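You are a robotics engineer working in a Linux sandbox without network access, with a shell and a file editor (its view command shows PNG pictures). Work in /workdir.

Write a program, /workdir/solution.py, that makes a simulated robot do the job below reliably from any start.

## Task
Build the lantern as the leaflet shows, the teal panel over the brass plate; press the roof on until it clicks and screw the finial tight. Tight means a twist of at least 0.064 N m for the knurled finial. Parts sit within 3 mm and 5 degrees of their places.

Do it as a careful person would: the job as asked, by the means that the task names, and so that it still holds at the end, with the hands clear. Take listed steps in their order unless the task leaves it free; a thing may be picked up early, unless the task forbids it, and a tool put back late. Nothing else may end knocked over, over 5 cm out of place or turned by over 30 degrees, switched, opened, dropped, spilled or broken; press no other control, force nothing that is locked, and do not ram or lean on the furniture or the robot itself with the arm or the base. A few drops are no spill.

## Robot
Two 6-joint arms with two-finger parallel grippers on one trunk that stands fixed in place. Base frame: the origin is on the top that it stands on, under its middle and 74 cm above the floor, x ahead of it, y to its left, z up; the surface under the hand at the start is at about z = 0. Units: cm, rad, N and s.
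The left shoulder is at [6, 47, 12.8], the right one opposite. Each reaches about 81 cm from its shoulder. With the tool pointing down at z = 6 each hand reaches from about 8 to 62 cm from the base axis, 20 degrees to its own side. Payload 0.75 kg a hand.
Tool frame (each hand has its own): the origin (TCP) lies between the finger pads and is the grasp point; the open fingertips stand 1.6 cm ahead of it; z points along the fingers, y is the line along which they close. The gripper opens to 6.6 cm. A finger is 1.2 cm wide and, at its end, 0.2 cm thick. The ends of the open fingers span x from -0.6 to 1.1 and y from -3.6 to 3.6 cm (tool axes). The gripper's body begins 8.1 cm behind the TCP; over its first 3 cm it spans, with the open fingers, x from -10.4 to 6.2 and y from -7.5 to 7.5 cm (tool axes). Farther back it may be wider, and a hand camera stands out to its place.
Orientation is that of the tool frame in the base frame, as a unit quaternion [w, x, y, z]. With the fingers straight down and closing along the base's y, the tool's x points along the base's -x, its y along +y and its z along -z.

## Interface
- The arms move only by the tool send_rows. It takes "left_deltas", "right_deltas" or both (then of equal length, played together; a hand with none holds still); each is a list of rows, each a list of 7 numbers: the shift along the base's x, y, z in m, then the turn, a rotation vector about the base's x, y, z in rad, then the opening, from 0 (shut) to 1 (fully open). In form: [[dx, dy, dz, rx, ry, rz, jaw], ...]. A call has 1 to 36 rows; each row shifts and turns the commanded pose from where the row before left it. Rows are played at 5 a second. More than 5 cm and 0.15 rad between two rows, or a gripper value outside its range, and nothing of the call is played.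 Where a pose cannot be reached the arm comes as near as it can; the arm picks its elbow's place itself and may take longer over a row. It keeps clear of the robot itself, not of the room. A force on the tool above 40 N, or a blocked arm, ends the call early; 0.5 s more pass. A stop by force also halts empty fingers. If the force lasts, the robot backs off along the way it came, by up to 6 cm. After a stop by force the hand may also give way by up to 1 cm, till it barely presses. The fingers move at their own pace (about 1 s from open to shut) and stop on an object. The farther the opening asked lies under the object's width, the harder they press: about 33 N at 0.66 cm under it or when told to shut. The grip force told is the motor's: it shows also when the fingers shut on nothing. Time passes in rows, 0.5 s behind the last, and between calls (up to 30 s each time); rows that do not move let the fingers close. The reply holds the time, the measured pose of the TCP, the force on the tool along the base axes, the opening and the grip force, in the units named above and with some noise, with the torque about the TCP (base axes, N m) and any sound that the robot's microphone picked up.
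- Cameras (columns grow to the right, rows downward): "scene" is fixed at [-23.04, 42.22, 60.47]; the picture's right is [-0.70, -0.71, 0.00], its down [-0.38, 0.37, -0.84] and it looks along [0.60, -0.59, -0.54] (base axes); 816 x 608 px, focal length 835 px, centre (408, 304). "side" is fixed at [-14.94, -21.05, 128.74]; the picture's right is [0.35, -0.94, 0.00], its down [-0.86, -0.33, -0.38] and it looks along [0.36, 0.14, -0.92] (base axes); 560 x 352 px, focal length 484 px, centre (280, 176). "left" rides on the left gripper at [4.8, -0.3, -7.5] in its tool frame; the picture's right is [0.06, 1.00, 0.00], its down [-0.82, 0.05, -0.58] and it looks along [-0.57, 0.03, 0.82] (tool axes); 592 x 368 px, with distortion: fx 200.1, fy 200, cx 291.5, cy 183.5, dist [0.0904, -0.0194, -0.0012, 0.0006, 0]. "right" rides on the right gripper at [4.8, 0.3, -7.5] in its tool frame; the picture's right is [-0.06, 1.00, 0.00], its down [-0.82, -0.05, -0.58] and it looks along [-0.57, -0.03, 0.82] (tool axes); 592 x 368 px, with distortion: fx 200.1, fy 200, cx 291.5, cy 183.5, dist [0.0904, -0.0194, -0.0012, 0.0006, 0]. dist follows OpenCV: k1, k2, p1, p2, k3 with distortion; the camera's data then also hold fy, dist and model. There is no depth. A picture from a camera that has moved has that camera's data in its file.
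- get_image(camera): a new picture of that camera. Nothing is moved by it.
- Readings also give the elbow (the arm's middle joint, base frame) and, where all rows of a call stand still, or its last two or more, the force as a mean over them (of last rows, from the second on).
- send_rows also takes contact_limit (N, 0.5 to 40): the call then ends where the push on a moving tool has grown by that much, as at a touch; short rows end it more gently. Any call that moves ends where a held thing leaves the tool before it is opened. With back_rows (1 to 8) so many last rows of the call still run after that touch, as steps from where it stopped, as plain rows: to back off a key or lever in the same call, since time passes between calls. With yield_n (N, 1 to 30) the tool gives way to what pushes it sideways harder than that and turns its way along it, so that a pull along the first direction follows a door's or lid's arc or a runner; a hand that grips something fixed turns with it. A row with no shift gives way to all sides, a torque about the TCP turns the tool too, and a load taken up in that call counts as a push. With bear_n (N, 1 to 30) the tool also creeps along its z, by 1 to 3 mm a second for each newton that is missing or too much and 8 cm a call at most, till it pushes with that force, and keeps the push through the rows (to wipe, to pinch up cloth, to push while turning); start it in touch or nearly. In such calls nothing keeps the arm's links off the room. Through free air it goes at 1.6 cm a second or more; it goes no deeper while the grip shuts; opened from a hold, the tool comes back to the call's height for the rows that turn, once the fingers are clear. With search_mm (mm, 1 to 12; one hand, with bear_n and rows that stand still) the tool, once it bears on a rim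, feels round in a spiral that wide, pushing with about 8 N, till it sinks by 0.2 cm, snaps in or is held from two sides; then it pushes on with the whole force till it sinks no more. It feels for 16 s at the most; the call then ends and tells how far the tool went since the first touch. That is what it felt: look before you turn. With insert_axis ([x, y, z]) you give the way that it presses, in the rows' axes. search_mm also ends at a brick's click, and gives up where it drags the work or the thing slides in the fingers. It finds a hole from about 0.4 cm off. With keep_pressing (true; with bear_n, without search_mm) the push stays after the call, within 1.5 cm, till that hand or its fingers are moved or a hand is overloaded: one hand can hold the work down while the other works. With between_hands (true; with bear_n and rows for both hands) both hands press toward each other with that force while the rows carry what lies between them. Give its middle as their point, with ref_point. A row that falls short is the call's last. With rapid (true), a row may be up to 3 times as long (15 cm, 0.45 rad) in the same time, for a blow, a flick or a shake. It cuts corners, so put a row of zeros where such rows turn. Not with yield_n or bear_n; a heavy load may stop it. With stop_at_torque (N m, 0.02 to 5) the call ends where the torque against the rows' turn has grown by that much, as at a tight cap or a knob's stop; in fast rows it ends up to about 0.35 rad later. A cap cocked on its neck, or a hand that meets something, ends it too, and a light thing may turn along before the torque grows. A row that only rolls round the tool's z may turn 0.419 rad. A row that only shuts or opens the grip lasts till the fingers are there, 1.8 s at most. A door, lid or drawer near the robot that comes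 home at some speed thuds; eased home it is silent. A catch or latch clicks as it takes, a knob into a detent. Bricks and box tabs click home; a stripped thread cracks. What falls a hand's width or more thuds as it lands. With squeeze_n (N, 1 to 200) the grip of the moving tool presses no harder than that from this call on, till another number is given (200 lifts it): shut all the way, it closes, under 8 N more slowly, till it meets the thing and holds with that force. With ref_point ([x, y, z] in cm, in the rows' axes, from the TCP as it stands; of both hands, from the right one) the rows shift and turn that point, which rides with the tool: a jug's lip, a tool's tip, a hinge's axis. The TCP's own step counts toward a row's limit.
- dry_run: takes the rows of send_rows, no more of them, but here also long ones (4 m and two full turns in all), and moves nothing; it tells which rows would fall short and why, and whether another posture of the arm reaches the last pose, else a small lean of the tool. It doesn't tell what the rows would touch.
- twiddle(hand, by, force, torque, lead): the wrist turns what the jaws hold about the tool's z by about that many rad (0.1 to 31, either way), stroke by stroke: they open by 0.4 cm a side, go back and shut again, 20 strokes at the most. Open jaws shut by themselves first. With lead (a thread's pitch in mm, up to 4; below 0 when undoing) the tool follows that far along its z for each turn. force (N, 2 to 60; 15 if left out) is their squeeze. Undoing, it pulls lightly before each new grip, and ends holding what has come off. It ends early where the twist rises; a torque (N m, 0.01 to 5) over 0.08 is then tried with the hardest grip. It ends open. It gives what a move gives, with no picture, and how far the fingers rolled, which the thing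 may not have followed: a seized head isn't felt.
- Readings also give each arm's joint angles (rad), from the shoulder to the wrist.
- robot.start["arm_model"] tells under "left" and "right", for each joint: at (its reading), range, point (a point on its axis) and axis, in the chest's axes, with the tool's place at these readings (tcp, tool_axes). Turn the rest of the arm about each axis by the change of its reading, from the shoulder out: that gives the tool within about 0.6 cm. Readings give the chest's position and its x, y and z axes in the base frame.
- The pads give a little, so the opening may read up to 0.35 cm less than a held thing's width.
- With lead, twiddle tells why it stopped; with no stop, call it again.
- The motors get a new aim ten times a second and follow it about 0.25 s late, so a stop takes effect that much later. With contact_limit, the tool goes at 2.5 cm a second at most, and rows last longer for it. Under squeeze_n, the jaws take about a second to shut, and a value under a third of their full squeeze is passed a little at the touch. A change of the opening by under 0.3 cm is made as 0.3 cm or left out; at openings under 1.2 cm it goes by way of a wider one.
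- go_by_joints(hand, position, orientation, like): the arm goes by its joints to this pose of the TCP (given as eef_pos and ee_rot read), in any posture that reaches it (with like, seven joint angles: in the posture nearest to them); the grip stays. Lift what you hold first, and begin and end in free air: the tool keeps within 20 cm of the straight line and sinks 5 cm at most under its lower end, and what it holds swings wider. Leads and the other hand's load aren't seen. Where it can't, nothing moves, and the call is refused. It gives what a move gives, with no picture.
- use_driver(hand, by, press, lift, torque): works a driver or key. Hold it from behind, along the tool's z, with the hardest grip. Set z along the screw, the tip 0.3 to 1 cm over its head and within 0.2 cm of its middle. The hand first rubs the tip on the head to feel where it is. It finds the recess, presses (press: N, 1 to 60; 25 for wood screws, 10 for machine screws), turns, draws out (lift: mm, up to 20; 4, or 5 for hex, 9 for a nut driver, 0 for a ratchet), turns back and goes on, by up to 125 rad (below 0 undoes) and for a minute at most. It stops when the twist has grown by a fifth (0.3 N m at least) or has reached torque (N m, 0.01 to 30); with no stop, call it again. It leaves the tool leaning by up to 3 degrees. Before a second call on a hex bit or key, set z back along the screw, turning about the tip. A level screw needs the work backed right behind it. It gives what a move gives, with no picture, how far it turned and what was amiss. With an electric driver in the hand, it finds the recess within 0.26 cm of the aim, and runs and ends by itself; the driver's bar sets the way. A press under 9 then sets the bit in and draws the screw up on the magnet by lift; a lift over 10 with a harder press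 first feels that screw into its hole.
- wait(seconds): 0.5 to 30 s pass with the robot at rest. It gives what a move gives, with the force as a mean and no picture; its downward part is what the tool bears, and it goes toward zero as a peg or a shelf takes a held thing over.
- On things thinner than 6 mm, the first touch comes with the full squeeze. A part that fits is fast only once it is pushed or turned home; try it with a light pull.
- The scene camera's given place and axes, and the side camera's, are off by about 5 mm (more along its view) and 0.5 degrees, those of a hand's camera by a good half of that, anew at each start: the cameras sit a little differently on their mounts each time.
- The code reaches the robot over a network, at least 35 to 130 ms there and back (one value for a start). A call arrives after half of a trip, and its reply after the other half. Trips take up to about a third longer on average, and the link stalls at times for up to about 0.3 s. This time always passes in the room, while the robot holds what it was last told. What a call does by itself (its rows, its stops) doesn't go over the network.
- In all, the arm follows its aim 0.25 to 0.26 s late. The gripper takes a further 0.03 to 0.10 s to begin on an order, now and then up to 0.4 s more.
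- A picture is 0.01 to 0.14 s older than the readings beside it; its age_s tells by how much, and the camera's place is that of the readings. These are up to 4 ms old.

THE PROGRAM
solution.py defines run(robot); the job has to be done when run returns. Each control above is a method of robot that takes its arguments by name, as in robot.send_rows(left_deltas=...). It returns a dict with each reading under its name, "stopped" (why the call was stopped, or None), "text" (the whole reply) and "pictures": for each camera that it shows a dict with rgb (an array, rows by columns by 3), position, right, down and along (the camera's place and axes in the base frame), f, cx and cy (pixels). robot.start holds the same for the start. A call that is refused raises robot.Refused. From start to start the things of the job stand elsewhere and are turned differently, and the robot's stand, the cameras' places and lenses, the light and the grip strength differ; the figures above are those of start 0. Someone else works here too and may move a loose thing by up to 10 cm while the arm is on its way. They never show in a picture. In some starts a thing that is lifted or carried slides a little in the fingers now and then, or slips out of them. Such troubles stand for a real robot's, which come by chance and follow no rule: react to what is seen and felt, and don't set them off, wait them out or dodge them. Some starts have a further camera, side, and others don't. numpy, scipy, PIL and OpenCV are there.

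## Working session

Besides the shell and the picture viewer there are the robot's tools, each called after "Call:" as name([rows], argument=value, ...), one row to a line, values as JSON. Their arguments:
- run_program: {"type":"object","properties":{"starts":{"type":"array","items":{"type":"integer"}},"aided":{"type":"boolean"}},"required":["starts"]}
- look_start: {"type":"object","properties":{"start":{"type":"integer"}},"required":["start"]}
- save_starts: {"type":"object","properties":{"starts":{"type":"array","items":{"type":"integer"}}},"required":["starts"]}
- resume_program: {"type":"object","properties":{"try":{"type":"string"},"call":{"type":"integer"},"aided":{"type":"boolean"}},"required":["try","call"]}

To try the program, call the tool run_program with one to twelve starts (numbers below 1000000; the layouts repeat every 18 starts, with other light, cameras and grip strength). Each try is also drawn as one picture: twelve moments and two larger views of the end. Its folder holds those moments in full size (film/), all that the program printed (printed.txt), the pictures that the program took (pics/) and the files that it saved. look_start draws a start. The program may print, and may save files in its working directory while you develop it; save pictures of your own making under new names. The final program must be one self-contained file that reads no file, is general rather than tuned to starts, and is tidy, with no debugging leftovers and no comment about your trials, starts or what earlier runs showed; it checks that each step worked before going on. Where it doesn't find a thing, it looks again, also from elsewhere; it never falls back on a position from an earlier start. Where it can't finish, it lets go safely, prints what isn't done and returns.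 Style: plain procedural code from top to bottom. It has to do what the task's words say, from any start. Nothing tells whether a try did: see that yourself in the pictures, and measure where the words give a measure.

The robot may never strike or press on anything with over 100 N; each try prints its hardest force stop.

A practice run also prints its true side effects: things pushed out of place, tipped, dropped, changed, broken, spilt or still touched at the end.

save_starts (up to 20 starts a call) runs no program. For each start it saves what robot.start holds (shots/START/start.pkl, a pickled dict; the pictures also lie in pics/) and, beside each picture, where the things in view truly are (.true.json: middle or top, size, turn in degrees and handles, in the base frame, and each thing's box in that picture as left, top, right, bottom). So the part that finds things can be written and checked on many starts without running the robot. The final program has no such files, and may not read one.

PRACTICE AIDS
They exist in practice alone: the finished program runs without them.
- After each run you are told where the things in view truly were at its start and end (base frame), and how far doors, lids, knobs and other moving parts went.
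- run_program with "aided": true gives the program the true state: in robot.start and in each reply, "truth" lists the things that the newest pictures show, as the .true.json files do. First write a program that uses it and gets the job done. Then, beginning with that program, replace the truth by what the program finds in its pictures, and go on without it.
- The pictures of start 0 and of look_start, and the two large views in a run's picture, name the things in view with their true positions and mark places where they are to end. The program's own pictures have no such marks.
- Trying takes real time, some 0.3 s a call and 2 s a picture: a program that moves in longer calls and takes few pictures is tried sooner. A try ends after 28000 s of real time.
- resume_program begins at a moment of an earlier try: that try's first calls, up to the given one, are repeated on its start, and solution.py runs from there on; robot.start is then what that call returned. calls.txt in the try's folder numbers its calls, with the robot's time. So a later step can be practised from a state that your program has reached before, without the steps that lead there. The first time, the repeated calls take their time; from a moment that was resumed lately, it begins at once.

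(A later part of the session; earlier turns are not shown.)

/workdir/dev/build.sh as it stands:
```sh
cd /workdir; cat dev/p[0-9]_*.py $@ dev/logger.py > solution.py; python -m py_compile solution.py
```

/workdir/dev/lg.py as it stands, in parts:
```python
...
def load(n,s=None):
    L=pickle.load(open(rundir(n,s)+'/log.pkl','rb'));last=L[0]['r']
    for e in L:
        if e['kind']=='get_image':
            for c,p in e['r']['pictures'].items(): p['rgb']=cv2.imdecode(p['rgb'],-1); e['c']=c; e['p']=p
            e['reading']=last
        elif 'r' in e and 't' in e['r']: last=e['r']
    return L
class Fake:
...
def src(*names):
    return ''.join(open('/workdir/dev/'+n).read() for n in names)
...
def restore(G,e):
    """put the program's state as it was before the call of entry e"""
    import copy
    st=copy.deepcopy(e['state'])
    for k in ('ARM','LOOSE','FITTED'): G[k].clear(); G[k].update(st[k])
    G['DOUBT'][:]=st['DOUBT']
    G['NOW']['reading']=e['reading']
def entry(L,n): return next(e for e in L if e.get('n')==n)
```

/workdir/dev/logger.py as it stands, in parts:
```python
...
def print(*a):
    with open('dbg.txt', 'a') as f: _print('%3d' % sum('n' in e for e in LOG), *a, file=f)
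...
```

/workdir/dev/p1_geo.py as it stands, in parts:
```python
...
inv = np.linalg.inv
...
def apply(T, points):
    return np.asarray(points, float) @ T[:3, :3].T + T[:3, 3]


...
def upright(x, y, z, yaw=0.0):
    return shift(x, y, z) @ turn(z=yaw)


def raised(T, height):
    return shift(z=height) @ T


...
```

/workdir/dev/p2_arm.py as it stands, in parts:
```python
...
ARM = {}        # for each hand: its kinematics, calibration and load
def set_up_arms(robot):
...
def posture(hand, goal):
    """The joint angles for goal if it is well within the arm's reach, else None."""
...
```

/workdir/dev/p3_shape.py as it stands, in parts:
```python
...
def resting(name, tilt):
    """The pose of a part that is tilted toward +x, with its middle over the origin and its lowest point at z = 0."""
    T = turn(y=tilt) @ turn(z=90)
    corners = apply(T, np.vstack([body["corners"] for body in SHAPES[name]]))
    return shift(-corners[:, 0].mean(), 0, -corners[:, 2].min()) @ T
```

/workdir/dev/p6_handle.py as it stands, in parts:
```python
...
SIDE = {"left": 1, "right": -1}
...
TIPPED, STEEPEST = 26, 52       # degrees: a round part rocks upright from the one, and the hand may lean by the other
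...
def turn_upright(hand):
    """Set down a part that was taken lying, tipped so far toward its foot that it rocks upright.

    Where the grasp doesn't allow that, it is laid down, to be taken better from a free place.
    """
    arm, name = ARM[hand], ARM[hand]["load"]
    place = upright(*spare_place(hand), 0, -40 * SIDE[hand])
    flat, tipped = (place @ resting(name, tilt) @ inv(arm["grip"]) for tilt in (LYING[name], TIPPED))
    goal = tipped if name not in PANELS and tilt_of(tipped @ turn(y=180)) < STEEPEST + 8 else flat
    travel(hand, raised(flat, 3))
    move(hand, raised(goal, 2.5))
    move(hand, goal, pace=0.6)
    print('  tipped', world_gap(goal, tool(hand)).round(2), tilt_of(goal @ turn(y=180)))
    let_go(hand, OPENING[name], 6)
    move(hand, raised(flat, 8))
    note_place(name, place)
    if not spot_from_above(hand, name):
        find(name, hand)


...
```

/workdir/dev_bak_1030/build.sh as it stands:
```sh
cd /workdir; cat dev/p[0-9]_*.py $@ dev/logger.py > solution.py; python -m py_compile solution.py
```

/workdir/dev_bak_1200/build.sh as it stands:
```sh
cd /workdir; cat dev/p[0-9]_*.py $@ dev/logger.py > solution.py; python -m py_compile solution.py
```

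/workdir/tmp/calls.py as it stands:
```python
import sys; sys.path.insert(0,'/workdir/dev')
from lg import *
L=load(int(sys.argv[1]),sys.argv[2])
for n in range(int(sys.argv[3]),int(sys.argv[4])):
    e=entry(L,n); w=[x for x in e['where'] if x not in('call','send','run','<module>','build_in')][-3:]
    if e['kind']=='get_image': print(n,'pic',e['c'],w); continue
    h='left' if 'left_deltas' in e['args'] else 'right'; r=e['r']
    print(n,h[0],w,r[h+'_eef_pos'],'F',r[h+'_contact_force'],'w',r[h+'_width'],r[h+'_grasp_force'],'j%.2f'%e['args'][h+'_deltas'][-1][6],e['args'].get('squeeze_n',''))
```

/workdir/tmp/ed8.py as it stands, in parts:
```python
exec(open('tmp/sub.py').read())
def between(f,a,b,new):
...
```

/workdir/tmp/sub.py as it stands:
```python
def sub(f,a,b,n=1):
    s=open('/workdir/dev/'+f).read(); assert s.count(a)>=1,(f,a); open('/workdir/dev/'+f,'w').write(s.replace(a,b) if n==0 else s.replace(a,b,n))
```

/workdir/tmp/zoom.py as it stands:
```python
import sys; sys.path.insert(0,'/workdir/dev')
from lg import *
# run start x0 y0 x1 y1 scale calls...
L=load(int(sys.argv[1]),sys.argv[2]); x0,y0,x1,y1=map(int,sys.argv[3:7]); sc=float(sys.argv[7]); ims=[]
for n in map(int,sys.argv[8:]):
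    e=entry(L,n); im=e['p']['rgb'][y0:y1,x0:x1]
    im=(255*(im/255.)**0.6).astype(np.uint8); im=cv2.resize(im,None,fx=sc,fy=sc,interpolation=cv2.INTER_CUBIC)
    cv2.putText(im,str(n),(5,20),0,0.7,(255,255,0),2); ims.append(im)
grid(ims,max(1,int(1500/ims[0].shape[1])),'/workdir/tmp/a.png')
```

```bash
cd /workdir && cat > tmp/t27.py <<'EOF'
import sys; sys.path.insert(0,'/workdir/dev')
from lg import *
exec(src('p1_geo.py','p2_arm.py','p3_shape.py','p4_see.py','p5_track.py','p6_handle.py'))
L=load(51,'49'); set_up_arms(Fake(load(33,'49')[0]['r'])); e=entry(L,22); e['reading']=entry(L,21)['r']; restore(globals(),e)
arm=ARM['right']; print(arm['range'].T)
for xy in [(14,-15),(13,-21),(12,-18)]:
  for yaw in (40,20,10,0,-15):
    place=upright(*xy,0,yaw); tipped=place@resting('candle',TIPPED)@inv(arm['grip'])
    qs=[posture('right',raised(tipped,u)) for u in (0,6)]
    print(xy,yaw,[None if q is None else (round(float((q[1]+.2)*np.sin(q[0])),2),q.round(1).tolist()) for q in qs][1], apply(tipped,(0,0,-14)))
EOF
python tmp/t27.py
```

```text
[[-3.05 -1.82  0.03 -3.05 -1.83 -3.05]
 [ 3.05  1.22  3.11  3.05  2.2   3.05]]
(14, -15) 40 (0.02, [1.8, -0.2, 2.5, -1.3, 0.8, 2.1]) [  5.12 -22.61  12.48]
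(14, -15) 20 (0.18, [1.8, -0.0, 2.3, -1.1, 1.1, 2.2]) [  3.05 -19.12  12.48]
(14, -15) 10 (0.25, [1.8, 0.1, 2.2, -1.0, 1.2, 2.2]) [  2.5  -17.15  12.48]
(14, -15) 0 (0.33, [1.8, 0.1, 2.1, -0.9, 1.3, 2.3]) [  2.3  -15.12  12.48]
(14, -15) -15 (0.44, [1.8, 0.2, 2.0, -0.8, 1.5, 2.4]) [  2.67 -12.09  12.48]
(13, -21) 40 (-0.16, [1.9, -0.4, 2.7, -1.2, 0.9, 2.1]) [  4.12 -28.61  12.48]
(13, -21) 20 (0.02, [2.0, -0.2, 2.5, -1.0, 1.1, 2.2]) [  2.05 -25.12  12.48]
(13, -21) 10 (0.1, [1.9, -0.1, 2.4, -0.9, 1.2, 2.3]) [  1.5  -23.15  12.48]
(13, -21) 0 (0.18, [1.9, -0.0, 2.3, -0.9, 1.3, 2.4]) [  1.3  -21.12  12.48]
(13, -21) -15 (0.29, [1.9, 0.1, 2.2, -0.7, 1.5, 2.4]) [  1.67 -18.09  12.48]
(12, -18) 40 (-0.05, [1.9, -0.3, 2.6, -1.2, 0.9, 2.1]) [  3.12 -25.61  12.48]
(12, -18) 20 (0.11, [2.0, -0.1, 2.4, -1.0, 1.1, 2.2]) [  1.05 -22.12  12.48]
(12, -18) 10 (0.19, [1.9, 0.0, 2.3, -0.9, 1.2, 2.3]) [  0.5  -20.15  12.48]
(12, -18) 0 (0.26, [1.9, 0.1, 2.2, -0.9, 1.3, 2.3]) [  0.3  -18.12  12.48]
(12, -18) -15 (0.37, [1.9, 0.2, 2.1, -0.7, 1.5, 2.4]) [  0.67 -15.09  12.48]
```

```bash
cd /workdir && cat > tmp/x.py <<'EOF'
exec(open('tmp/sub.py').read())
sub('p6_handle.py','''0, -40 * SIDE[hand])''','''0, -20 * SIDE[hand])''')
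EOF
python tmp/x.py; sh dev/build.sh; cp -r dev dev_bak_1300
```

```text
(no output)
```

Call:
run_program(starts=[100,101,102,103,104,105,106,107,108,109,110,111])

```text
start 100: the program ran to its end; ended at 584 s after 380 calls; force stops 0; side effects: none; picture: runs/052_start100/film.png
truly, at the start (base frame, cm): lantern frame middle [34.9, -9.0, 4.8], turned 22.0 degrees; teal lantern panel middle [36.4, 18.2, 4.5], turned -91.0 degrees; pink lantern panel middle [26.1, 18.4, 4.5], turned -91.0 degrees; brown lantern panel middle [41.1, 18.1, 4.5], turned -91.0 degrees; gold lantern panel middle [31.1, 18.3, 4.5], turned -91.0 degrees; battery candle middle [26.4, -27.2, 3.9], turned -88.0 degrees; lantern roof middle [36.6, -34.0, 3.2], turned -88.0 degrees; knurled finial middle [26.2, -36.2, 2.1], turned -88.0 degrees; panel tray middle [33.7, 18.2, 0.9], turned -91.0 degrees; fretwork lantern leaflet middle [58.5, -2.9, 13.3], turned -88.0 degrees; lantern tray middle [32.1, -33.1, 0.6], turned -88.0 degrees
truly, at the end (base frame, cm): lantern frame middle [15.8, 0.1, 4.8], turned 22.0 degrees; teal lantern panel middle [17.1, -3.0, 5.6], turned 22.0 degrees; pink lantern panel middle [18.9, 1.5, 5.6], turned -68.0 degrees; brown lantern panel middle [14.5, 3.4, 5.6], turned 22.0 degrees; gold lantern panel middle [12.6, -1.1, 5.6], turned -68.0 degrees; battery candle middle [15.8, 0.2, 5.0], turned -62.0 degrees; lantern roof middle [15.8, 0.2, 11.6], turned -68.0 degrees; knurled finial middle [15.8, 0.2, 14.9], turned 113.0 degrees; lantern tray middle [32.1, -33.1, 0.6], turned -88.0 degrees; panel tray middle [33.7, 18.2, 0.9], turned -91.0 degrees; pink t-shirt middle [31.5, 50.7, 2.2], its own corners (two of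 the hem, then the upper outer ends) [[33.8, 45.7, 0.3], [30.9, 51.1, 0.2], [37.7, 54.0, 0.1], [20.0, 46.3, 0.2]], the middle of its top edge [28.0, 55.2, 0.2], 22% lying open; fretwork lantern leaflet middle [58.5, -2.9, 13.3], turned -88.0 degrees
The lantern is built.
real 565 s, cpu 43 s

start 101: the program ran to its end; ended at 513 s after 302 calls; force stops 0; side effects: none; picture: runs/052_start101/film.png
truly, at the start (base frame, cm): lantern frame middle [34.3, -5.1, 4.8], turned 171.0 degrees; teal lantern panel middle [38.0, 20.4, 4.5], turned -90.0 degrees; pink lantern panel middle [27.7, 20.5, 4.5], turned -90.0 degrees; brown lantern panel middle [42.7, 20.3, 4.5], turned -90.0 degrees; gold lantern panel middle [32.7, 20.4, 4.5], turned -90.0 degrees; battery candle middle [27.1, -24.9, 3.9], turned -84.0 degrees; lantern roof middle [37.8, -30.9, 3.2], turned -84.0 degrees; knurled finial middle [27.5, -33.9, 2.1], turned -84.0 degrees; panel tray middle [35.4, 20.4, 0.9], turned -90.0 degrees; lantern tray middle [33.2, -30.3, 0.6], turned -84.0 degrees; fretwork lantern leaflet middle [60.7, -4.4, 13.3], turned -90.0 degrees
truly, at the end (base frame, cm): lantern frame middle [16.2, 0.9, 4.8], turned 119.0 degrees; teal lantern panel middle [19.1, 2.5, 5.6], turned -61.0 degrees; pink lantern panel middle [14.5, 3.9, 5.6], turned 29.0 degrees; brown lantern panel middle [13.0, -0.8, 5.6], turned -61.0 degrees; gold lantern panel middle [17.8, -2.2, 5.6], turned 29.0 degrees; battery candle middle [16.1, 0.8, 5.0], turned -53.0 degrees; lantern roof middle [16.1, 0.8, 11.6], turned -61.0 degrees; knurled finial middle [16.1, 0.8, 14.9], turned 127.0 degrees; lantern tray middle [33.2, -30.3, 0.6], turned -84.0 degrees; panel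 tray middle [35.3, 20.4, 0.9], turned -90.0 degrees; pink t-shirt middle [31.5, 50.7, 2.2], its own corners (two of the hem, then the upper outer ends) [[33.8, 45.7, 0.3], [30.9, 51.1, 0.2], [37.7, 54.0, 0.1], [20.0, 46.3, 0.2]], the middle of its top edge [28.0, 55.2, 0.2], 22% lying open; fretwork lantern leaflet middle [60.7, -4.4, 13.3], turned -90.0 degrees
The lantern is built.
real 482 s, cpu 32 s

start 102: the program ran to its end; ended at 510 s after 310 calls; force stops 0; side effects: none; picture: runs/052_start102/film.png
truly, at the start (base frame, cm): lantern frame middle [27.4, -4.4, 4.8], turned 71.0 degrees; teal lantern panel middle [36.5, 24.6, 4.5], turned -88.0 degrees; pink lantern panel middle [26.2, 24.3, 4.5], turned -88.0 degrees; brown lantern panel middle [41.2, 24.7, 4.5], turned -88.0 degrees; gold lantern panel middle [31.2, 24.4, 4.5], turned -88.0 degrees; battery candle middle [27.3, -23.4, 3.9], turned -90.0 degrees; lantern roof middle [37.3, -30.3, 3.2], turned -90.0 degrees; knurled finial middle [26.8, -32.4, 2.1], turned -90.0 degrees; panel tray middle [33.9, 24.5, 0.9], turned -88.0 degrees; lantern tray middle [32.8, -29.3, 0.6], turned -90.0 degrees; fretwork lantern leaflet middle [59.7, -0.1, 13.3], turned -89.0 degrees; pink t-shirt middle [31.5, 50.7, 2.2], its own corners (two of the hem, then the upper outer ends) [[33.8, 45.7, 0.3], [30.9, 51.1, 0.2], [37.7, 54.0, 0.1], [20.0, 46.3, 0.2]], the middle of its top edge [28.0, 55.2, 0.2], 22% lying open
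truly, at the end (base frame, cm): lantern frame middle [15.4, -0.2, 4.8], turned 33.0 degrees; teal lantern panel middle [17.2, -3.0, 5.6], turned 33.0 degrees; pink lantern panel middle [18.2, 1.7, 5.6], turned -57.0 degrees; brown lantern panel middle [13.4, 2.8, 5.6], turned 33.0 degrees; gold lantern panel middle [12.5, -2.0, 5.6], turned -57.0 degrees; battery candle middle [15.3, -0.2, 5.0], turned -57.0 degrees; lantern roof middle [15.4, -0.1, 11.6], turned -57.0 degrees; knurled finial middle [15.4, -0.1, 14.9], turned 121.0 degrees; lantern tray middle [32.8, -29.3, 0.6], turned -90.0 degrees; panel tray middle [33.8, 24.5, 0.9], turned -88.0 degrees; pink t-shirt middle [31.5, 50.7, 2.2], its own corners (two of the hem, then the upper outer ends) [[33.8, 45.7, 0.3], [30.9, 51.1, 0.2], [37.7, 54.0, 0.1], [20.0, 46.3, 0.2]], the middle of its top edge [28.0, 55.2, 0.2], 22% lying open; fretwork lantern leaflet middle [59.7, -0.1, 13.3], turned -89.0 degrees
The lantern is built.
real 464 s, cpu 34 s

start 103: the program ran to its end; ended at 546 s after 328 calls; force stops 0; side effects: none; picture: runs/052_start103/film.png
truly, at the start (base frame, cm): lantern frame middle [27.1, 4.7, 4.8], turned 167.0 degrees; teal lantern panel middle [36.6, 26.3, 4.5], turned -82.0 degrees; pink lantern panel middle [26.4, 24.9, 4.5], turned -82.0 degrees; brown lantern panel middle [41.2, 27.0, 4.5], turned -82.0 degrees; gold lantern panel middle [31.3, 25.6, 4.5], turned -82.0 degrees; battery candle middle [27.9, -14.6, 3.9], turned -87.0 degrees; lantern roof middle [38.2, -21.1, 3.2], turned -87.0 degrees; knurled finial middle [27.8, -23.6, 2.1], turned -87.0 degrees; panel tray middle [33.9, 26.0, 0.9], turned -82.0 degrees; lantern tray middle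 [33.7, -20.3, 0.6], turned -87.0 degrees; fretwork lantern leaflet middle [60.9, 3.5, 13.3], turned -88.0 degrees; pink t-shirt middle [31.5, 60.7, 2.2], its own corners (two of the hem, then the upper outer ends) [[33.8, 55.6, 0.3], [30.9, 61.1, 0.2], [37.7, 63.9, 0.1], [20.0, 56.3, 0.2]], the middle of its top edge [28.0, 65.2, 0.2], 22% lying open
truly, at the end (base frame, cm): lantern frame middle [16.5, -0.1, 4.8], turned 128.0 degrees; teal lantern panel middle [19.2, 2.1, 5.6], turned -52.0 degrees; pink lantern panel middle [14.3, 2.6, 5.6], turned 38.0 degrees; brown lantern panel middle [13.7, -2.2, 5.6], turned -52.0 degrees; gold lantern panel middle [18.6, -2.8, 5.6], turned 38.0 degrees; battery candle middle [16.4, -0.1, 5.0], turned -49.0 degrees; lantern roof middle [16.5, -0.1, 11.6], turned -51.0 degrees; knurled finial middle [16.5, -0.1, 14.9], turned 132.0 degrees; panel tray middle [33.9, 26.0, 0.9], turned -82.0 degrees; lantern tray middle [33.7, -20.3, 0.6], turned -87.0 degrees; pink t-shirt middle [31.5, 60.7, 2.2], its own corners (two of the hem, then the upper outer ends) [[33.8, 55.6, 0.3], [30.9, 61.1, 0.2], [37.7, 63.9, 0.1], [20.0, 56.3, 0.2]], the middle of its top edge [28.0, 65.2, 0.2], 22% lying open; fretwork lantern leaflet middle [60.9, 3.5, 13.3], turned -88.0 degrees
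The lantern is built.
real 497 s, cpu 44 s

start 104: the program ran to its end; ended at 778 s after 451 calls; force stops 1, the hardest at 53 N; side effects: none; picture: runs/052_start104/film.png
truly, at the start (base frame, cm): lantern frame middle [32.9, -5.5, 4.8], turned -173.0 degrees; teal lantern panel middle [37.0, 15.7, 4.5], turned -94.0 degrees; pink lantern panel middle [26.8, 16.4, 4.5], turned -94.0 degrees; brown lantern panel middle [41.7, 15.4, 4.5], turned -94.0 degrees; gold lantern panel middle [31.8, 16.0, 4.5], turned -94.0 degrees; battery candle middle [26.1, -26.8, 3.9], turned -79.0 degrees; lantern roof middle [37.2, -31.8, 3.2], turned -79.0 degrees; knurled finial middle [27.3, -35.7, 2.1], turned -79.0 degrees; panel tray middle [34.4, 15.9, 0.9], turned -94.0 degrees; lantern tray middle [32.6, -31.6, 0.6], turned -79.0 degrees; fretwork lantern leaflet middle [61.4, -4.0, 13.3], turned -90.0 degrees; pink t-shirt middle [31.5, 50.7, 2.2], its own corners (two of the hem, then the upper outer ends) [[33.8, 45.6, 0.3], [30.9, 51.1, 0.2], [37.7, 53.9, 0.1], [20.0, 46.3, 0.2]], the middle of its top edge [28.0, 55.2, 0.2], 22% lying open
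truly, at the end (base frame, cm): lantern frame middle [15.7, 2.2, 4.8], turned -178.0 degrees; teal lantern panel middle [15.6, 5.6, 5.6], turned -178.0 degrees; pink lantern panel middle [12.2, 2.0, 5.6], turned -88.0 degrees; brown lantern panel middle [15.8, -1.3, 5.6], turned 2.0 degrees; gold lantern panel middle [19.1, 2.3, 5.6], turned -88.0 degrees; battery candle middle [15.7, 2.1, 5.0], turned -76.0 degrees; lantern roof middle [15.7, 2.1, 11.6], turned -88.0 degrees; knurled finial middle [15.7, 2.1, 14.9], turned 91.0 degrees; lantern tray middle [32.6, -31.6, 0.6], turned -79.0 degrees; panel tray middle [34.2, 15.9, 0.9], turned -94.0 degrees; pink t-shirt middle [31.5, 50.7, 2.2], its own corners (two of the hem, then the upper outer ends) [[33.8, 45.6, 0.3], [30.9, 51.1, 0.2], [37.7, 53.9, 0.1], [20.0, 46.3, 0.2]], the middle of its top edge [28.0, 55.2, 0.2], 22% lying open; fretwork lantern leaflet middle [61.4, -4.0, 13.3], turned -90.0 degrees
The lantern is built.
real 688 s, cpu 47 s

start 105: the program ran to its end; ended at 515 s after 317 calls; force stops 0; side effects: none; picture: runs/052_start105/film.png
truly, at the start (base frame, cm): lantern frame middle [26.7, 2.4, 4.8], turned 145.0 degrees; teal lantern panel middle [37.2, 23.9, 4.5], turned -91.0 degrees; pink lantern panel middle [26.9, 24.1, 4.5], turned -91.0 degrees; brown lantern panel middle [41.9, 23.9, 4.5], turned -91.0 degrees; gold lantern panel middle [31.9, 24.0, 4.5], turned -91.0 degrees; battery candle middle [27.1, -13.0, 3.9], turned -90.0 degrees; lantern roof middle [37.1, -20.0, 3.2], turned -90.0 degrees; knurled finial middle [26.6, -22.0, 2.1], turned -90.0 degrees; panel tray middle [34.5, 24.0, 0.9], turned -91.0 degrees; lantern tray middle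 [32.6, -19.0, 0.6], turned -90.0 degrees; fretwork lantern leaflet middle [59.5, 2.5, 13.3], turned -92.0 degrees; pink t-shirt middle [31.5, 60.7, 2.2], its own corners (two of the hem, then the upper outer ends) [[33.8, 55.7, 0.3], [30.9, 61.1, 0.2], [37.7, 64.0, 0.1], [20.0, 56.3, 0.2]], the middle of its top edge [28.0, 65.2, 0.2], 22% lying open
truly, at the end (base frame, cm): lantern frame middle [16.3, -0.1, 4.8], turned 111.0 degrees; teal lantern panel middle [19.5, 1.1, 5.6], turned -69.0 degrees; pink lantern panel middle [15.0, 3.1, 5.6], turned 21.0 degrees; brown lantern panel middle [13.1, -1.3, 5.6], turned -69.0 degrees; gold lantern panel middle [17.5, -3.3, 5.6], turned 21.0 degrees; battery candle middle [16.3, -0.1, 5.0], turned -68.0 degrees; lantern roof middle [16.3, -0.1, 11.6], turned -69.0 degrees; knurled finial middle [16.3, -0.1, 14.9], turned 111.0 degrees; panel tray middle [34.5, 24.0, 0.9], turned -91.0 degrees; lantern tray middle [32.6, -19.0, 0.6], turned -90.0 degrees; pink t-shirt middle [31.5, 60.7, 2.2], its own corners (two of the hem, then the upper outer ends) [[33.8, 55.7, 0.3], [30.9, 61.1, 0.2], [37.7, 64.0, 0.1], [20.0, 56.3, 0.2]], the middle of its top edge [28.0, 65.2, 0.2], 22% lying open; fretwork lantern leaflet middle [59.5, 2.5, 13.3], turned -92.0 degrees
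The lantern is built.
real 493 s, cpu 40 s

start 106: the program ran to its end; ended at 510 s after 317 calls; force stops 0; side effects: none; picture: runs/052_start106/film.png
truly, at the start (base frame, cm): lantern frame middle [30.1, -1.8, 4.8], turned -4.0 degrees; teal lantern panel middle [38.0, 21.5, 4.5], turned -90.0 degrees; pink lantern panel middle [27.7, 21.5, 4.5], turned -90.0 degrees; brown lantern panel middle [42.7, 21.4, 4.5], turned -90.0 degrees; gold lantern panel middle [32.7, 21.5, 4.5], turned -90.0 degrees; battery candle middle [26.7, -23.4, 3.9], turned -91.0 degrees; lantern roof middle [36.6, -30.6, 3.2], turned -91.0 degrees; knurled finial middle [26.1, -32.4, 2.1], turned -91.0 degrees; panel tray middle [35.4, 21.5, 0.9], turned -90.0 degrees; lantern tray middle [32.1, -29.5, 0.6], turned -91.0 degrees; fretwork lantern leaflet middle [60.4, -4.5, 13.3], turned -90.0 degrees; pink t-shirt middle [31.5, 50.7, 2.2], its own corners (two of the hem, then the upper outer ends) [[33.8, 45.7, 0.3], [30.9, 51.1, 0.2], [37.7, 54.0, 0.1], [20.0, 46.3, 0.2]], the middle of its top edge [28.0, 55.2, 0.2], 22% lying open
truly, at the end (base frame, cm): lantern frame middle [15.4, -0.9, 4.8], turned -60.0 degrees; teal lantern panel middle [12.5, -2.6, 5.6], turned -60.0 degrees; pink lantern panel middle [17.1, -3.8, 5.6], turned 30.0 degrees; brown lantern panel middle [18.4, 0.8, 5.6], turned -60.0 degrees; gold lantern panel middle [13.7, 2.1, 5.6], turned 30.0 degrees; battery candle middle [15.4, -0.9, 5.0], turned -61.0 degrees; lantern roof middle [15.5, -0.8, 11.6], turned -60.0 degrees; knurled finial middle [15.5, -0.8, 14.9], turned 116.0 degrees; lantern tray middle [32.1, -29.5, 0.6], turned -91.0 degrees; panel tray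 middle [35.3, 21.5, 0.9], turned -90.0 degrees; pink t-shirt middle [31.5, 50.7, 2.2], its own corners (two of the hem, then the upper outer ends) [[33.8, 45.7, 0.3], [30.9, 51.1, 0.2], [37.7, 54.0, 0.1], [20.0, 46.3, 0.2]], the middle of its top edge [28.0, 55.2, 0.2], 22% lying open; fretwork lantern leaflet middle [60.4, -4.5, 13.3], turned -90.0 degrees
The lantern is built.
real 481 s, cpu 36 s

start 107: the program ran to its end; ended at 503 s after 302 calls; force stops 0; side effects: none; picture: runs/052_start107/film.png
truly, at the start (base frame, cm): lantern frame middle [33.1, -3.1, 4.8], turned -153.0 degrees; teal lantern panel middle [36.1, 23.3, 4.5], turned -90.0 degrees; pink lantern panel middle [25.8, 23.3, 4.5], turned -90.0 degrees; brown lantern panel middle [40.8, 23.3, 4.5], turned -90.0 degrees; gold lantern panel middle [30.8, 23.3, 4.5], turned -90.0 degrees; battery candle middle [28.6, -23.4, 3.9], turned -87.0 degrees; lantern roof middle [39.0, -29.9, 3.2], turned -87.0 degrees; knurled finial middle [28.6, -32.4, 2.1], turned -87.0 degrees; panel tray middle [33.5, 23.3, 0.9], turned -90.0 degrees; fretwork lantern leaflet middle [60.4, -7.0, 13.3], turned -93.0 degrees; lantern tray middle [34.4, -29.1, 0.6], turned -87.0 degrees; pink t-shirt middle [31.5, 50.7, 2.2], its own corners (two of the hem, then the upper outer ends) [[33.8, 45.7, 0.3], [30.9, 51.1, 0.2], [37.7, 54.0, 0.1], [20.0, 46.3, 0.2]], the middle of its top edge [28.0, 55.2, 0.2], 22% lying open
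truly, at the end (base frame, cm): lantern frame middle [15.9, -0.2, 4.8], turned -130.0 degrees; teal lantern panel middle [13.3, 1.9, 5.6], turned 50.0 degrees; pink lantern panel middle [13.8, -2.9, 5.6], turned -40.0 degrees; brown lantern panel middle [18.6, -2.4, 5.6], turned 50.0 degrees; gold lantern panel middle [18.2, 2.4, 5.6], turned -40.0 degrees; battery candle middle [16.0, -0.2, 5.0], turned -38.0 degrees; lantern roof middle [16.0, -0.2, 11.6], turned -40.0 degrees; knurled finial middle [16.0, -0.2, 14.9], turned 138.0 degrees; lantern tray middle [34.4, -29.1, 0.6], turned -87.0 degrees; panel tray middle [33.5, 23.3, 0.9], turned -90.0 degrees; pink t-shirt middle [31.5, 50.7, 2.2], its own corners (two of the hem, then the upper outer ends) [[33.8, 45.7, 0.3], [30.9, 51.1, 0.2], [37.7, 54.0, 0.1], [20.0, 46.3, 0.2]], the middle of its top edge [28.0, 55.2, 0.2], 22% lying open; fretwork lantern leaflet middle [60.4, -7.0, 13.3], turned -93.0 degrees
The lantern is built.
real 445 s, cpu 33 s

start 108: the program ran to its end; ended at 484 s after 290 calls; force stops 0; side effects: none; picture: runs/052_start108/film.png
truly, at the start (base frame, cm): lantern frame middle [26.9, -8.7, 4.8], turned 23.0 degrees; teal lantern panel middle [36.8, 16.5, 4.5], turned -98.0 degrees; pink lantern panel middle [26.6, 17.9, 4.5], turned -98.0 degrees; brown lantern panel middle [41.5, 15.9, 4.5], turned -98.0 degrees; gold lantern panel middle [31.6, 17.3, 4.5], turned -98.0 degrees; battery candle middle [27.1, -28.5, 3.9], turned -87.0 degrees; lantern roof middle [37.5, -34.9, 3.2], turned -87.0 degrees; knurled finial middle [27.1, -37.5, 2.1], turned -87.0 degrees; panel tray middle [34.2, 16.9, 0.9], turned -98.0 degrees; lantern tray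 middle [32.9, -34.2, 0.6], turned -87.0 degrees; fretwork lantern leaflet middle [59.8, -5.7, 13.3], turned -90.0 degrees; pink t-shirt middle [31.5, 50.7, 2.2], its own corners (two of the hem, then the upper outer ends) [[33.8, 45.6, 0.3], [30.9, 51.1, 0.2], [37.7, 53.9, 0.1], [20.0, 46.3, 0.2]], the middle of its top edge [28.0, 55.2, 0.2], 22% lying open
truly, at the end (base frame, cm): lantern frame middle [15.6, 1.0, 4.8], turned 19.0 degrees; teal lantern panel middle [16.7, -2.2, 5.6], turned 19.0 degrees; pink lantern panel middle [18.9, 2.2, 5.6], turned -71.0 degrees; brown lantern panel middle [14.4, 4.3, 5.6], turned 19.0 degrees; gold lantern panel middle [12.3, -0.1, 5.6], turned -71.0 degrees; battery candle middle [15.6, 1.1, 5.0], turned -62.0 degrees; lantern roof middle [15.6, 1.1, 11.6], turned -71.0 degrees; knurled finial middle [15.6, 1.1, 14.9], turned 118.0 degrees; lantern tray middle [32.9, -34.2, 0.6], turned -87.0 degrees; panel tray middle [34.1, 16.9, 0.9], turned -98.0 degrees; pink t-shirt middle [31.5, 50.7, 2.2], its own corners (two of the hem, then the upper outer ends) [[33.8, 45.6, 0.3], [30.9, 51.1, 0.2], [37.7, 53.9, 0.1], [20.0, 46.3, 0.2]], the middle of its top edge [28.0, 55.2, 0.2], 22% lying open; fretwork lantern leaflet middle [59.8, -5.7, 13.3], turned -90.0 degrees
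The lantern is built.
real 444 s, cpu 34 s

start 109: the program ran to its end; ended at 517 s after 302 calls; force stops 0; side effects: none; picture: runs/052_start109/film.png
truly, at the start (base frame, cm): lantern frame middle [29.9, -2.0, 4.8], turned -14.0 degrees; teal lantern panel middle [36.4, 24.1, 4.5], turned -95.0 degrees; pink lantern panel middle [26.2, 25.0, 4.5], turned -95.0 degrees; brown lantern panel middle [41.1, 23.7, 4.5], turned -95.0 degrees; gold lantern panel middle [31.2, 24.6, 4.5], turned -95.0 degrees; battery candle middle [28.9, -18.4, 3.9], turned -87.0 degrees; lantern roof middle [39.2, -24.8, 3.2], turned -87.0 degrees; knurled finial middle [28.8, -27.4, 2.1], turned -87.0 degrees; panel tray middle [33.8, 24.3, 0.9], turned -95.0 degrees; lantern tray middle [34.7, -24.1, 0.6], turned -87.0 degrees; fretwork lantern leaflet middle [60.5, -0.8, 13.3], turned -92.0 degrees; pink t-shirt middle [31.5, 50.7, 2.2], its own corners (two of the hem, then the upper outer ends) [[33.8, 45.7, 0.3], [30.9, 51.1, 0.2], [37.7, 54.0, 0.1], [20.0, 46.3, 0.2]], the middle of its top edge [28.0, 55.2, 0.2], 22% lying open
truly, at the end (base frame, cm): lantern frame middle [15.8, 0.1, 4.8], turned -60.0 degrees; teal lantern panel middle [12.9, -1.6, 5.6], turned -60.0 degrees; pink lantern panel middle [17.6, -2.9, 5.6], turned 30.0 degrees; brown lantern panel middle [18.9, 1.9, 5.6], turned -60.0 degrees; gold lantern panel middle [14.1, 3.1, 5.6], turned 30.0 degrees; battery candle middle [15.9, 0.2, 5.0], turned -61.0 degrees; lantern roof middle [15.9, 0.1, 11.6], turned -60.0 degrees; knurled finial middle [15.9, 0.1, 14.9], turned 109.0 degrees; panel tray middle [33.6, 24.4, 0.9], turned -95.0 degrees; lantern tray middle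 [34.7, -24.1, 0.6], turned -87.0 degrees; pink t-shirt middle [31.5, 50.7, 2.2], its own corners (two of the hem, then the upper outer ends) [[33.8, 45.7, 0.3], [30.9, 51.1, 0.2], [37.7, 54.0, 0.1], [20.0, 46.3, 0.2]], the middle of its top edge [28.0, 55.2, 0.2], 22% lying open; fretwork lantern leaflet middle [60.5, -0.8, 13.3], turned -92.0 degrees
The lantern is built.
real 465 s, cpu 33 s

start 110: the program ran to its end; ended at 556 s after 342 calls; force stops 0; side effects: none; picture: runs/052_start110/film.png
truly, at the start (base frame, cm): lantern frame middle [28.4, -5.2, 4.8], turned -155.0 degrees; teal lantern panel middle [38.3, 19.8, 4.5], turned -90.0 degrees; pink lantern panel middle [28.0, 19.7, 4.5], turned -90.0 degrees; brown lantern panel middle [43.0, 19.8, 4.5], turned -90.0 degrees; gold lantern panel middle [33.0, 19.8, 4.5], turned -90.0 degrees; battery candle middle [28.3, -29.1, 3.9], turned -85.0 degrees; lantern roof middle [38.9, -35.1, 3.2], turned -85.0 degrees; knurled finial middle [28.6, -38.1, 2.1], turned -85.0 degrees; panel tray middle [35.6, 19.8, 0.9], turned -90.0 degrees; lantern tray middle [34.3, -34.5, 0.6], turned -85.0 degrees; fretwork lantern leaflet middle [59.6, -10.2, 13.3], turned -90.0 degrees; pink t-shirt middle [31.5, 45.7, 2.2], its own corners (two of the hem, then the upper outer ends) [[33.8, 40.7, 0.3], [30.9, 46.1, 0.2], [37.7, 49.0, 0.1], [20.0, 41.3, 0.2]], the middle of its top edge [28.0, 50.2, 0.2], 22% lying open
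truly, at the end (base frame, cm): lantern frame middle [15.7, -1.3, 4.8], turned -142.0 degrees; teal lantern panel middle [13.6, 1.3, 5.6], turned 38.0 degrees; pink lantern panel middle [13.0, -3.5, 5.6], turned -52.0 degrees; brown lantern panel middle [17.9, -4.1, 5.6], turned 38.0 degrees; gold lantern panel middle [18.5, 0.8, 5.6], turned -52.0 degrees; battery candle middle [15.7, -1.4, 5.0], turned -48.0 degrees; lantern roof middle [15.7, -1.3, 11.6], turned -51.0 degrees; knurled finial middle [15.7, -1.3, 14.9], turned 118.0 degrees; lantern tray middle [34.3, -34.5, 0.6], turned -85.0 degrees; panel tray middle [35.5, 19.8, 0.9], turned -90.0 degrees; pink t-shirt middle [31.5, 45.7, 2.2], its own corners (two of the hem, then the upper outer ends) [[33.8, 40.7, 0.3], [30.9, 46.1, 0.2], [37.7, 49.0, 0.1], [20.0, 41.3, 0.2]], the middle of its top edge [28.0, 50.2, 0.2], 22% lying open; fretwork lantern leaflet middle [59.6, -10.2, 13.3], turned -90.0 degrees
The lantern is built.
real 505 s, cpu 39 s

start 111: the program ran to its end; ended at 498 s after 290 calls; force stops 0; side effects: none; picture: runs/052_start111/film.png
truly, at the start (base frame, cm): lantern frame middle [32.4, 1.4, 4.8], turned 88.0 degrees; teal lantern panel middle [37.1, 24.1, 4.5], turned -92.0 degrees; pink lantern panel middle [26.8, 24.5, 4.5], turned -92.0 degrees; brown lantern panel middle [41.8, 23.9, 4.5], turned -92.0 degrees; gold lantern panel middle [31.8, 24.3, 4.5], turned -92.0 degrees; battery candle middle [30.0, -17.1, 3.9], turned -91.0 degrees; lantern roof middle [39.9, -24.3, 3.2], turned -91.0 degrees; knurled finial middle [29.3, -26.1, 2.1], turned -91.0 degrees; panel tray middle [34.5, 24.2, 0.9], turned -92.0 degrees; lantern tray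 middle [35.4, -23.2, 0.6], turned -91.0 degrees; fretwork lantern leaflet middle [61.1, 14.3, 13.3], turned -91.0 degrees
truly, at the end (base frame, cm): lantern frame middle [16.5, 0.4, 4.8], turned 30.0 degrees; teal lantern panel middle [18.2, -2.5, 5.6], turned 30.0 degrees; pink lantern panel middle [19.4, 2.2, 5.6], turned -60.0 degrees; brown lantern panel middle [14.7, 3.4, 5.6], turned 30.0 degrees; gold lantern panel middle [13.4, -1.3, 5.6], turned -59.0 degrees; battery candle middle [16.4, 0.4, 5.0], turned -55.0 degrees; lantern roof middle [16.4, 0.5, 11.6], turned -59.0 degrees; knurled finial middle [16.4, 0.5, 14.9], turned 101.0 degrees; panel tray middle [34.4, 24.2, 0.9], turned -92.0 degrees; lantern tray middle [35.4, -23.2, 0.6], turned -91.0 degrees; fretwork lantern leaflet middle [61.1, 14.3, 13.3], turned -91.0 degrees; pink t-shirt middle [31.5, 60.7, 2.2], its own corners (two of the hem, then the upper outer ends) [[33.8, 55.6, 0.3], [30.9, 61.1, 0.2], [37.7, 63.9, 0.1], [20.0, 56.3, 0.2]], the middle of its top edge [28.0, 65.2, 0.2], 22% lying open
The lantern is built.
real 448 s, cpu 32 s
```

```bash
cd /workdir; cat > tmp/an.sh <<'EOF'
# anomalies of a batch
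for f in runs/$(printf %03d $1)_start*/dbg.txt; do echo "== $f sq:$(grep -c squared $f) lower:$(grep -c ' lower' $f) strokes:$(grep -c stroke $f) $(grep pressed $f | cut -c7- | tr '\n' ' ') $(grep stroke $f | tail -2 | cut -c14-27 | tr '\n' ' ')"; grep "stopped\|heard\|leant\|lost\|slipped\|isn't\|doesn't\|found at\|None\|False\|fallen\|Trace" $f | grep -v "heard: snap\|torque\|twist" | cut -c1-170 | head -${2:-6}; done
EOF
sh tmp/an.sh 52
```

```text
== runs/052_start100/dbg.txt sq:0 lower:17 strokes:8 pressed 26 snap  3.25 M -0.05 w 0.08 M -0.07 w 
== runs/052_start101/dbg.txt sq:0 lower:12 strokes:8 pressed 26 snap  3.11 M -0.17 w 0.07 M -0.07 w 
== runs/052_start102/dbg.txt sq:0 lower:12 strokes:8 pressed 26 snap  2.92 M -0.15 w 0.07 M -0.03 w 
== runs/052_start103/dbg.txt sq:0 lower:12 strokes:8 pressed 26 snap  2.90 M -0.03 w 0.24 M -0.06 w 
180    [call 180 send_rows stopped: stopped in row 7 (right hand): the held thing left the tool; the commanded pose is now the measured one]
180 the roof slipped out of the fingers
188   fallen [ 37.33 -21.3    0.83] 0.9932967301770509 -2.253203339583645 0
== runs/052_start104/dbg.txt sq:5 lower:20 strokes:8 pressed 26 snap  3.68 M -0.04 w 0.17 M -0.11 w 
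149 the teal slipped out of the fingers
163   fallen [16.25 21.94  0.29] 89.75677490162904 90.40439093598799 0
169    [call 169 send_rows stopped: stopped in row 3 (left hand): the force on the tool passed its limit at 53 N (the readings are from after the stop); the commanded pos
== runs/052_start105/dbg.txt sq:0 lower:12 strokes:8 pressed 26 snap  3.17 M -0.19 w 0.04 M -0.04 w 
127 frame lost
127 the frame isn't where it was
130 frame found at [16.7   0.23 -0.  ] -46.1
== runs/052_start106/dbg.txt sq:0 lower:14 strokes:8 pressed 26 snap  3.06 M -0.09 w 0.07 M -0.05 w 
== runs/052_start107/dbg.txt sq:0 lower:12 strokes:8 pressed 26 snap  2.63 M -0.12 w 0.11 M -0.06 w 
== runs/052_start108/dbg.txt sq:0 lower:11 strokes:8 pressed 26 snap  3.32 M -0.06 w 0.07 M 0.01 w  
== runs/052_start109/dbg.txt sq:0 lower:11 strokes:8 pressed 26 snap  3.26 M -0.14 w 0.11 M -0.1 w  
== runs/052_start110/dbg.txt sq:0 lower:12 strokes:8 pressed 26 snap  3.36 M -0.04 w 0.06 M -0.03 w 
== runs/052_start111/dbg.txt sq:0 lower:12 strokes:8 pressed 26 snap  3.25 M -0.16 w 0.09 M -0.03 w 
```

```bash
cd /workdir && sed -n 5,48p runs/052_start104/dbg.txt | cut -c1-125; python tmp/calls.py 52 104 138 172 | cut -c1-130 | grep -v " pic "
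```

```text
 42   hover 1 True [ 0.02  0.04 -0.02] grip [0.32 0.   4.28] 
 44   lower [-0.07 -0.03  0.25] 
 48   left candle [0.01 0.05 0.06] [0.81 1.  ] 
 60 teal off [-0.03 -0.11 -0.02] width 0.18
 69   hover 3 True [-0.01 -0.   -0.19] grip [0.29 0.02 6.48] 
 71   lower [-0.27 -0.04 -0.35] 
 76   hover 1 True [-0.    0.06  0.02] grip [0.29 0.01 6.49] 
 78   lower [0.15 0.04 0.14] 
 82   lower [1.46 0.18 1.83] 
 92   squared [-0.04  0.   -0.  ] [0.57 0.   6.73] believed [13.06 20.88  3.95] []
 98   hover 2 True [0.04 0.04 0.16] grip [1.93 0.05 8.03] 
104   squared [ 0.  0. -0.] [0.26 0.   6.4 ] believed [13.   20.67  3.95] []
108   hover 1 True [ 0.11 -0.05 -0.04] grip [0.27 0.07 6.41] 
110   lower [0.03 0.04 0.24] 
114   lower [0.24 0.21 1.82] 
124   squared [ 0.  0. -0.] [0.39 0.   6.69] believed [12.88 21.12  3.95] []
130   hover 2 True [-0.04 -0.04 -0.09] grip [0.51 0.05 7.41] 
132   lower [ 0.04 -0.08  0.18] 
136   lower [ 0.35 -0.03  0.88] 
139   lower [0.26 0.18 2.03] 
148   squared [ 0.  0. -0.] [0.38 0.   6.65] believed [13.05 21.11  3.95] []
149 the teal slipped out of the fingers
163   fallen [16.25 21.94  0.29] 89.75677490162904 90.40439093598799 0
169    [call 169 send_rows stopped: stopped in row 3 (left hand): the force on the tool passed its limit at 53 N (the reading
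170 teal off [-0.07  0.02  0.4 ] width 5.82
182 teal off [-0.08 -0.03  0.02] width 0.18
193   squared [-0.12  0.    0.1 ] [0.18 0.   6.6 ] believed [ 13.18 -21.03   3.85] []
197   hover 1 True [-0.07 -0.02 -0.04] grip [0.14 0.03 6.59] 
199   lower [0.06 0.07 0.15] 
203   lower [-0.18  0.04  0.25] 
209   left teal [ 0.   -0.03  0.04] [0.98 0.32] 
217 pink off [ 0.04  0.12 -0.03] width 0.18
224   hover 2 True [ 0.05 -0.   -0.2 ] grip [0.4  0.07 6.67] 
226   lower [-0.18 -0.01 -0.3 ] 
230   lower [ 0.07 -0.03  0.3 ] 
235   left pink [ 0.   -0.02  0.02] [1.   0.32] 
248 brown off [ 0.01 -0.04 -0.01] width 0.18
257   hover 3 True [-0.04 -0.07  0.19] grip [0.31 0.01 6.81] 
259   lower [ 0.02 -0.05  0.15] 
263   lower [ 0.01  0.01 -0.02] 
268   left brown [-0.    0.01 -0.01] [1.   0.32] 
277 gold off [-0.11  0.04 -0.06] width 0.18
284   hover 2 True [-0.01 -0.04  0.04] grip [0.22 0.07 6.72] 
286   lower [-0.24 -0.1  -0.17] 
138 l ['fit_panel', 'runs_free', 'set_opening'] [14.16, 2.34, 13.46] F [0.7, -3.4, 4.2] w 0.18 33.1 j0.00 200
139 l ['lower', 'carry', 'move'] [14.33, 2.4, 13.19] F [0.0, 5.1, 13.6] w 0.18 33.2 j0.00 
140 l ['fit_panel', 'runs_free', 'set_opening'] [14.3, 2.4, 13.18] F [0.3, 4.3, 11.4] w 0.18 32.7 j0.00 200
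141 l ['fit_panel', 'move'] [14.16, 2.47, 18.45] F [-0.6, 1.4, -2.7] w 0.18 32.9 j0.00 
143 l ['stand_aside', 'travel', 'move'] [13.13, 20.28, 9.62] F [0.4, 3.4, -0.6] w 0.18 32.9 j0.00 
144 l ['stand_aside', 'carry', 'move'] [13.19, 20.6, 6.64] F [0.5, 1.9, -0.8] w 0.18 33.3 j0.00 
145 l ['fit_panel', 'square_panel', 'set_opening'] [13.2, 20.6, 6.64] F [0.5, 0.3, 0.8] w 1.28 0.1 j0.20 200
146 l ['square_panel', 'settle', 'move'] [13.23, 20.59, 6.47] F [-0.6, 1.4, 0.0] w 1.28 0.1 j0.20 
147 l ['fit_panel', 'square_panel', 'set_opening'] [13.24, 20.59, 6.47] F [-0.1, 1.7, 0.0] w 0.0 25.5 j0.00 200
149 l ['fit_panel', 'travel', 'move'] [13.71, 1.79, 17.27] F [0.6, -10.1, 3.3] w 0.0 25.4 j0.00 
150 l ['recover', 'let_go', 'set_opening'] [13.71, 1.81, 17.14] F [1.5, -11.2, 4.6] w 2.4 0.2 j0.36 200
151 l ['recover', 'let_go', 'move'] [13.66, 1.87, 19.06] F [0.1, -0.4, -0.4] w 2.4 0.0 j0.36 
152 l ['look_around', 'travel', 'move'] [17.96, 2.58, 23.63] F [2.2, -11.2, 4.2] w 6.56 0.1 j1.00 
154 l ['look_around', 'travel', 'move'] [18.11, 11.82, 24.02] F [0.6, -6.2, 1.3] w 6.56 0.0 j1.00 
156 l ['look_around', 'travel', 'move'] [28.18, 2.7, 24.06] F [-8.8, 16.1, -10.8] w 6.56 0.1 j1.00 
158 l ['look_around', 'travel', 'move'] [28.45, 12.63, 23.47] F [6.9, -11.5, 5.3] w 6.56 0.0 j1.00 
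160 l ['look_around', 'travel', 'move'] [23.34, 20.94, 23.93] F [3.1, -6.4, 3.8] w 6.56 0.1 j1.00 
162 l ['spot_from_above', 'travel', 'move'] [17.29, 20.12, 18.66] F [3.3, -4.4, 2.4] w 6.56 0.0 j1.00 
164 l ['line_up', 'travel', 'move'] [16.48, 24.9, 6.69] F [1.1, -0.1, 1.4] w 6.56 0.1 j1.00 
166 l ['grip_part', 'line_up', 'move'] [16.55, 24.49, 5.23] F [1.3, -0.1, 1.3] w 6.56 0.0 j1.00 
168 l ['grip_part', 'settle', 'move'] [16.47, 24.62, 1.51] F [-1.7, 3.2, 22.7] w 6.54 0.1 j1.00 
169 l ['grip_part', 'settle', 'move'] [16.47, 24.63, 1.53] F [-1.2, 4.0, -1.6] w 6.56 0.1 j1.00 
170 l ['take', 'grip_part', 'set_opening'] [16.45, 24.67, 1.54] F [-0.7, 2.6, -0.2] w 5.82 12.1 j0.00 15
171 l ['pick_up', 'move'] [16.39, 24.76, 3.83] F [-0.9, 0.2, -3.0] w 5.8 16.1 j0.00 
```

```bash
cd /workdir && python tmp/zoom.py 52 104 176 0 416 250 1.3 75 78 88 107 110 120 129 142
```

```text
Traceback (most recent call last):
  File "/workdir/tmp/zoom.py", line 6, in <module>
    e=entry(L,n); im=e['p']['rgb'][y0:y1,x0:x1]
                     ~^^^^^
KeyError: 'p'
```

```bash
cd /workdir && python tmp/calls.py 52 104 74 143 | grep " pic " | cut -c1-60 | awk '{printf "%s:%s%s ", $1,$4,$5}'; echo; python tmp/calls.py 52 104 76 87 | cut -c1-130 | grep -v " pic "; python tmp/calls.py 52 104 109 119 | cut -c1-130 | grep -v " pic "; python tmp/calls.py 52 104 131 137 | cut -c1-130 | grep -v " pic "
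```

```text
74:['fit_panel','hover', 76:['fit_panel','hover', 78:['fit_panel','lower', 85:['fit_panel','take_picture'] 92:['fit_panel','square_panel', 94:['fit_panel','hover', 96:['fit_panel','hover', 98:['fit_panel','hover', 104:['fit_panel','square_panel', 106:['fit_panel','hover', 108:['fit_panel','hover', 110:['fit_panel','lower', 117:['fit_panel','take_picture'] 124:['fit_panel','square_panel', 126:['fit_panel','hover', 128:['fit_panel','hover', 130:['fit_panel','hover', 132:['fit_panel','lower', 142:['fit_panel','take_picture'] 
77 l ['lower', 'carry', 'move'] [13.83, 1.79, 15.82] F [1.0, -3.6, 2.0] w 0.18 32.7 j0.00 
79 l ['fit_panel', 'set_opening'] [13.83, 1.79, 15.81] F [0.7, -2.8, 1.5] w 0.28 4.4 j0.00 2.0
80 l ['fit_panel', 'carry', 'move'] [14.07, 2.22, 13.94] F [-0.6, -5.9, 2.4] w 0.28 3.9 j0.00 
81 l ['fit_panel', 'runs_free', 'set_opening'] [14.09, 2.23, 13.94] F [-0.5, -2.1, 2.0] w 0.18 33.1 j0.00 200
82 l ['lower', 'carry', 'move'] [13.6, 1.8, 13.48] F [-3.8, -12.3, 17.7] w 0.18 32.7 j0.00 
83 l ['fit_panel', 'runs_free', 'set_opening'] [13.6, 1.83, 13.46] F [-2.8, -10.6, 16.9] w 0.18 32.6 j0.00 200
84 l ['fit_panel', 'move'] [13.63, 1.72, 17.14] F [1.2, -3.8, 0.5] w 0.18 33.0 j0.00 
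86 l ['stand_aside', 'travel', 'move'] [12.97, 20.53, 8.85] F [-0.5, -2.1, 2.4] w 0.18 32.9 j0.00 
109 l ['lower', 'carry', 'move'] [13.53, 1.68, 15.9] F [0.8, -13.1, 10.1] w 0.18 32.5 j0.00 
111 l ['fit_panel', 'set_opening'] [13.55, 1.74, 15.86] F [-0.5, -5.1, 3.6] w 0.28 4.6 j0.00 2.0
112 l ['fit_panel', 'carry', 'move'] [14.2, 2.41, 13.74] F [0.8, -5.2, 3.3] w 0.28 3.2 j0.00 
113 l ['fit_panel', 'runs_free', 'set_opening'] [14.2, 2.4, 13.73] F [0.7, -6.3, 3.3] w 0.18 33.4 j0.00 200
114 l ['lower', 'carry', 'move'] [14.2, 2.4, 13.48] F [0.9, -4.0, 19.8] w 0.18 33.2 j0.00 
115 l ['fit_panel', 'runs_free', 'set_opening'] [14.17, 2.36, 13.45] F [0.0, -3.0, 17.6] w 0.18 33.1 j0.00 200
116 l ['fit_panel', 'move'] [14.14, 2.51, 17.12] F [0.3, 0.0, -2.4] w 0.18 33.5 j0.00 
118 l ['stand_aside', 'travel', 'move'] [13.27, 20.4, 9.17] F [0.7, -3.4, 1.7] w 0.18 32.9 j0.00 
131 l ['lower', 'carry', 'move'] [13.44, 1.56, 16.78] F [0.3, -2.4, -0.5] w 0.18 32.9 j0.00 
133 l ['fit_panel', 'set_opening'] [13.44, 1.56, 16.78] F [1.0, -5.3, 0.3] w 0.28 3.9 j0.00 2.0
134 l ['fit_panel', 'carry', 'move'] [14.16, 2.37, 14.97] F [0.6, -1.0, -0.1] w 0.28 3.2 j0.00 
135 l ['fit_panel', 'runs_free', 'set_opening'] [14.16, 2.38, 14.97] F [0.9, -4.0, 2.4] w 0.18 32.8 j0.00 200
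136 l ['lower', 'carry', 'move'] [14.11, 2.35, 13.52] F [-1.6, 7.0, 0.2] w 0.18 32.7 j0.00 
```

```bash
cd /workdir && python tmp/zoom.py 52 104 196 0 396 230 1.6 76 78 85 110 117 130 132 142; head -12 tmp/zoom.py | tail -4
```

```text
    e=entry(L,n); im=e['p']['rgb'][y0:y1,x0:x1]
    im=(255*(im/255.)**0.6).astype(np.uint8); im=cv2.resize(im,None,fx=sc,fy=sc,interpolation=cv2.INTER_CUBIC)
    cv2.putText(im,str(n),(5,20),0,0.7,(255,255,0),2); ims.append(im)
grid(ims,max(1,int(1500/ims[0].shape[1])),'/workdir/tmp/a.png')
```

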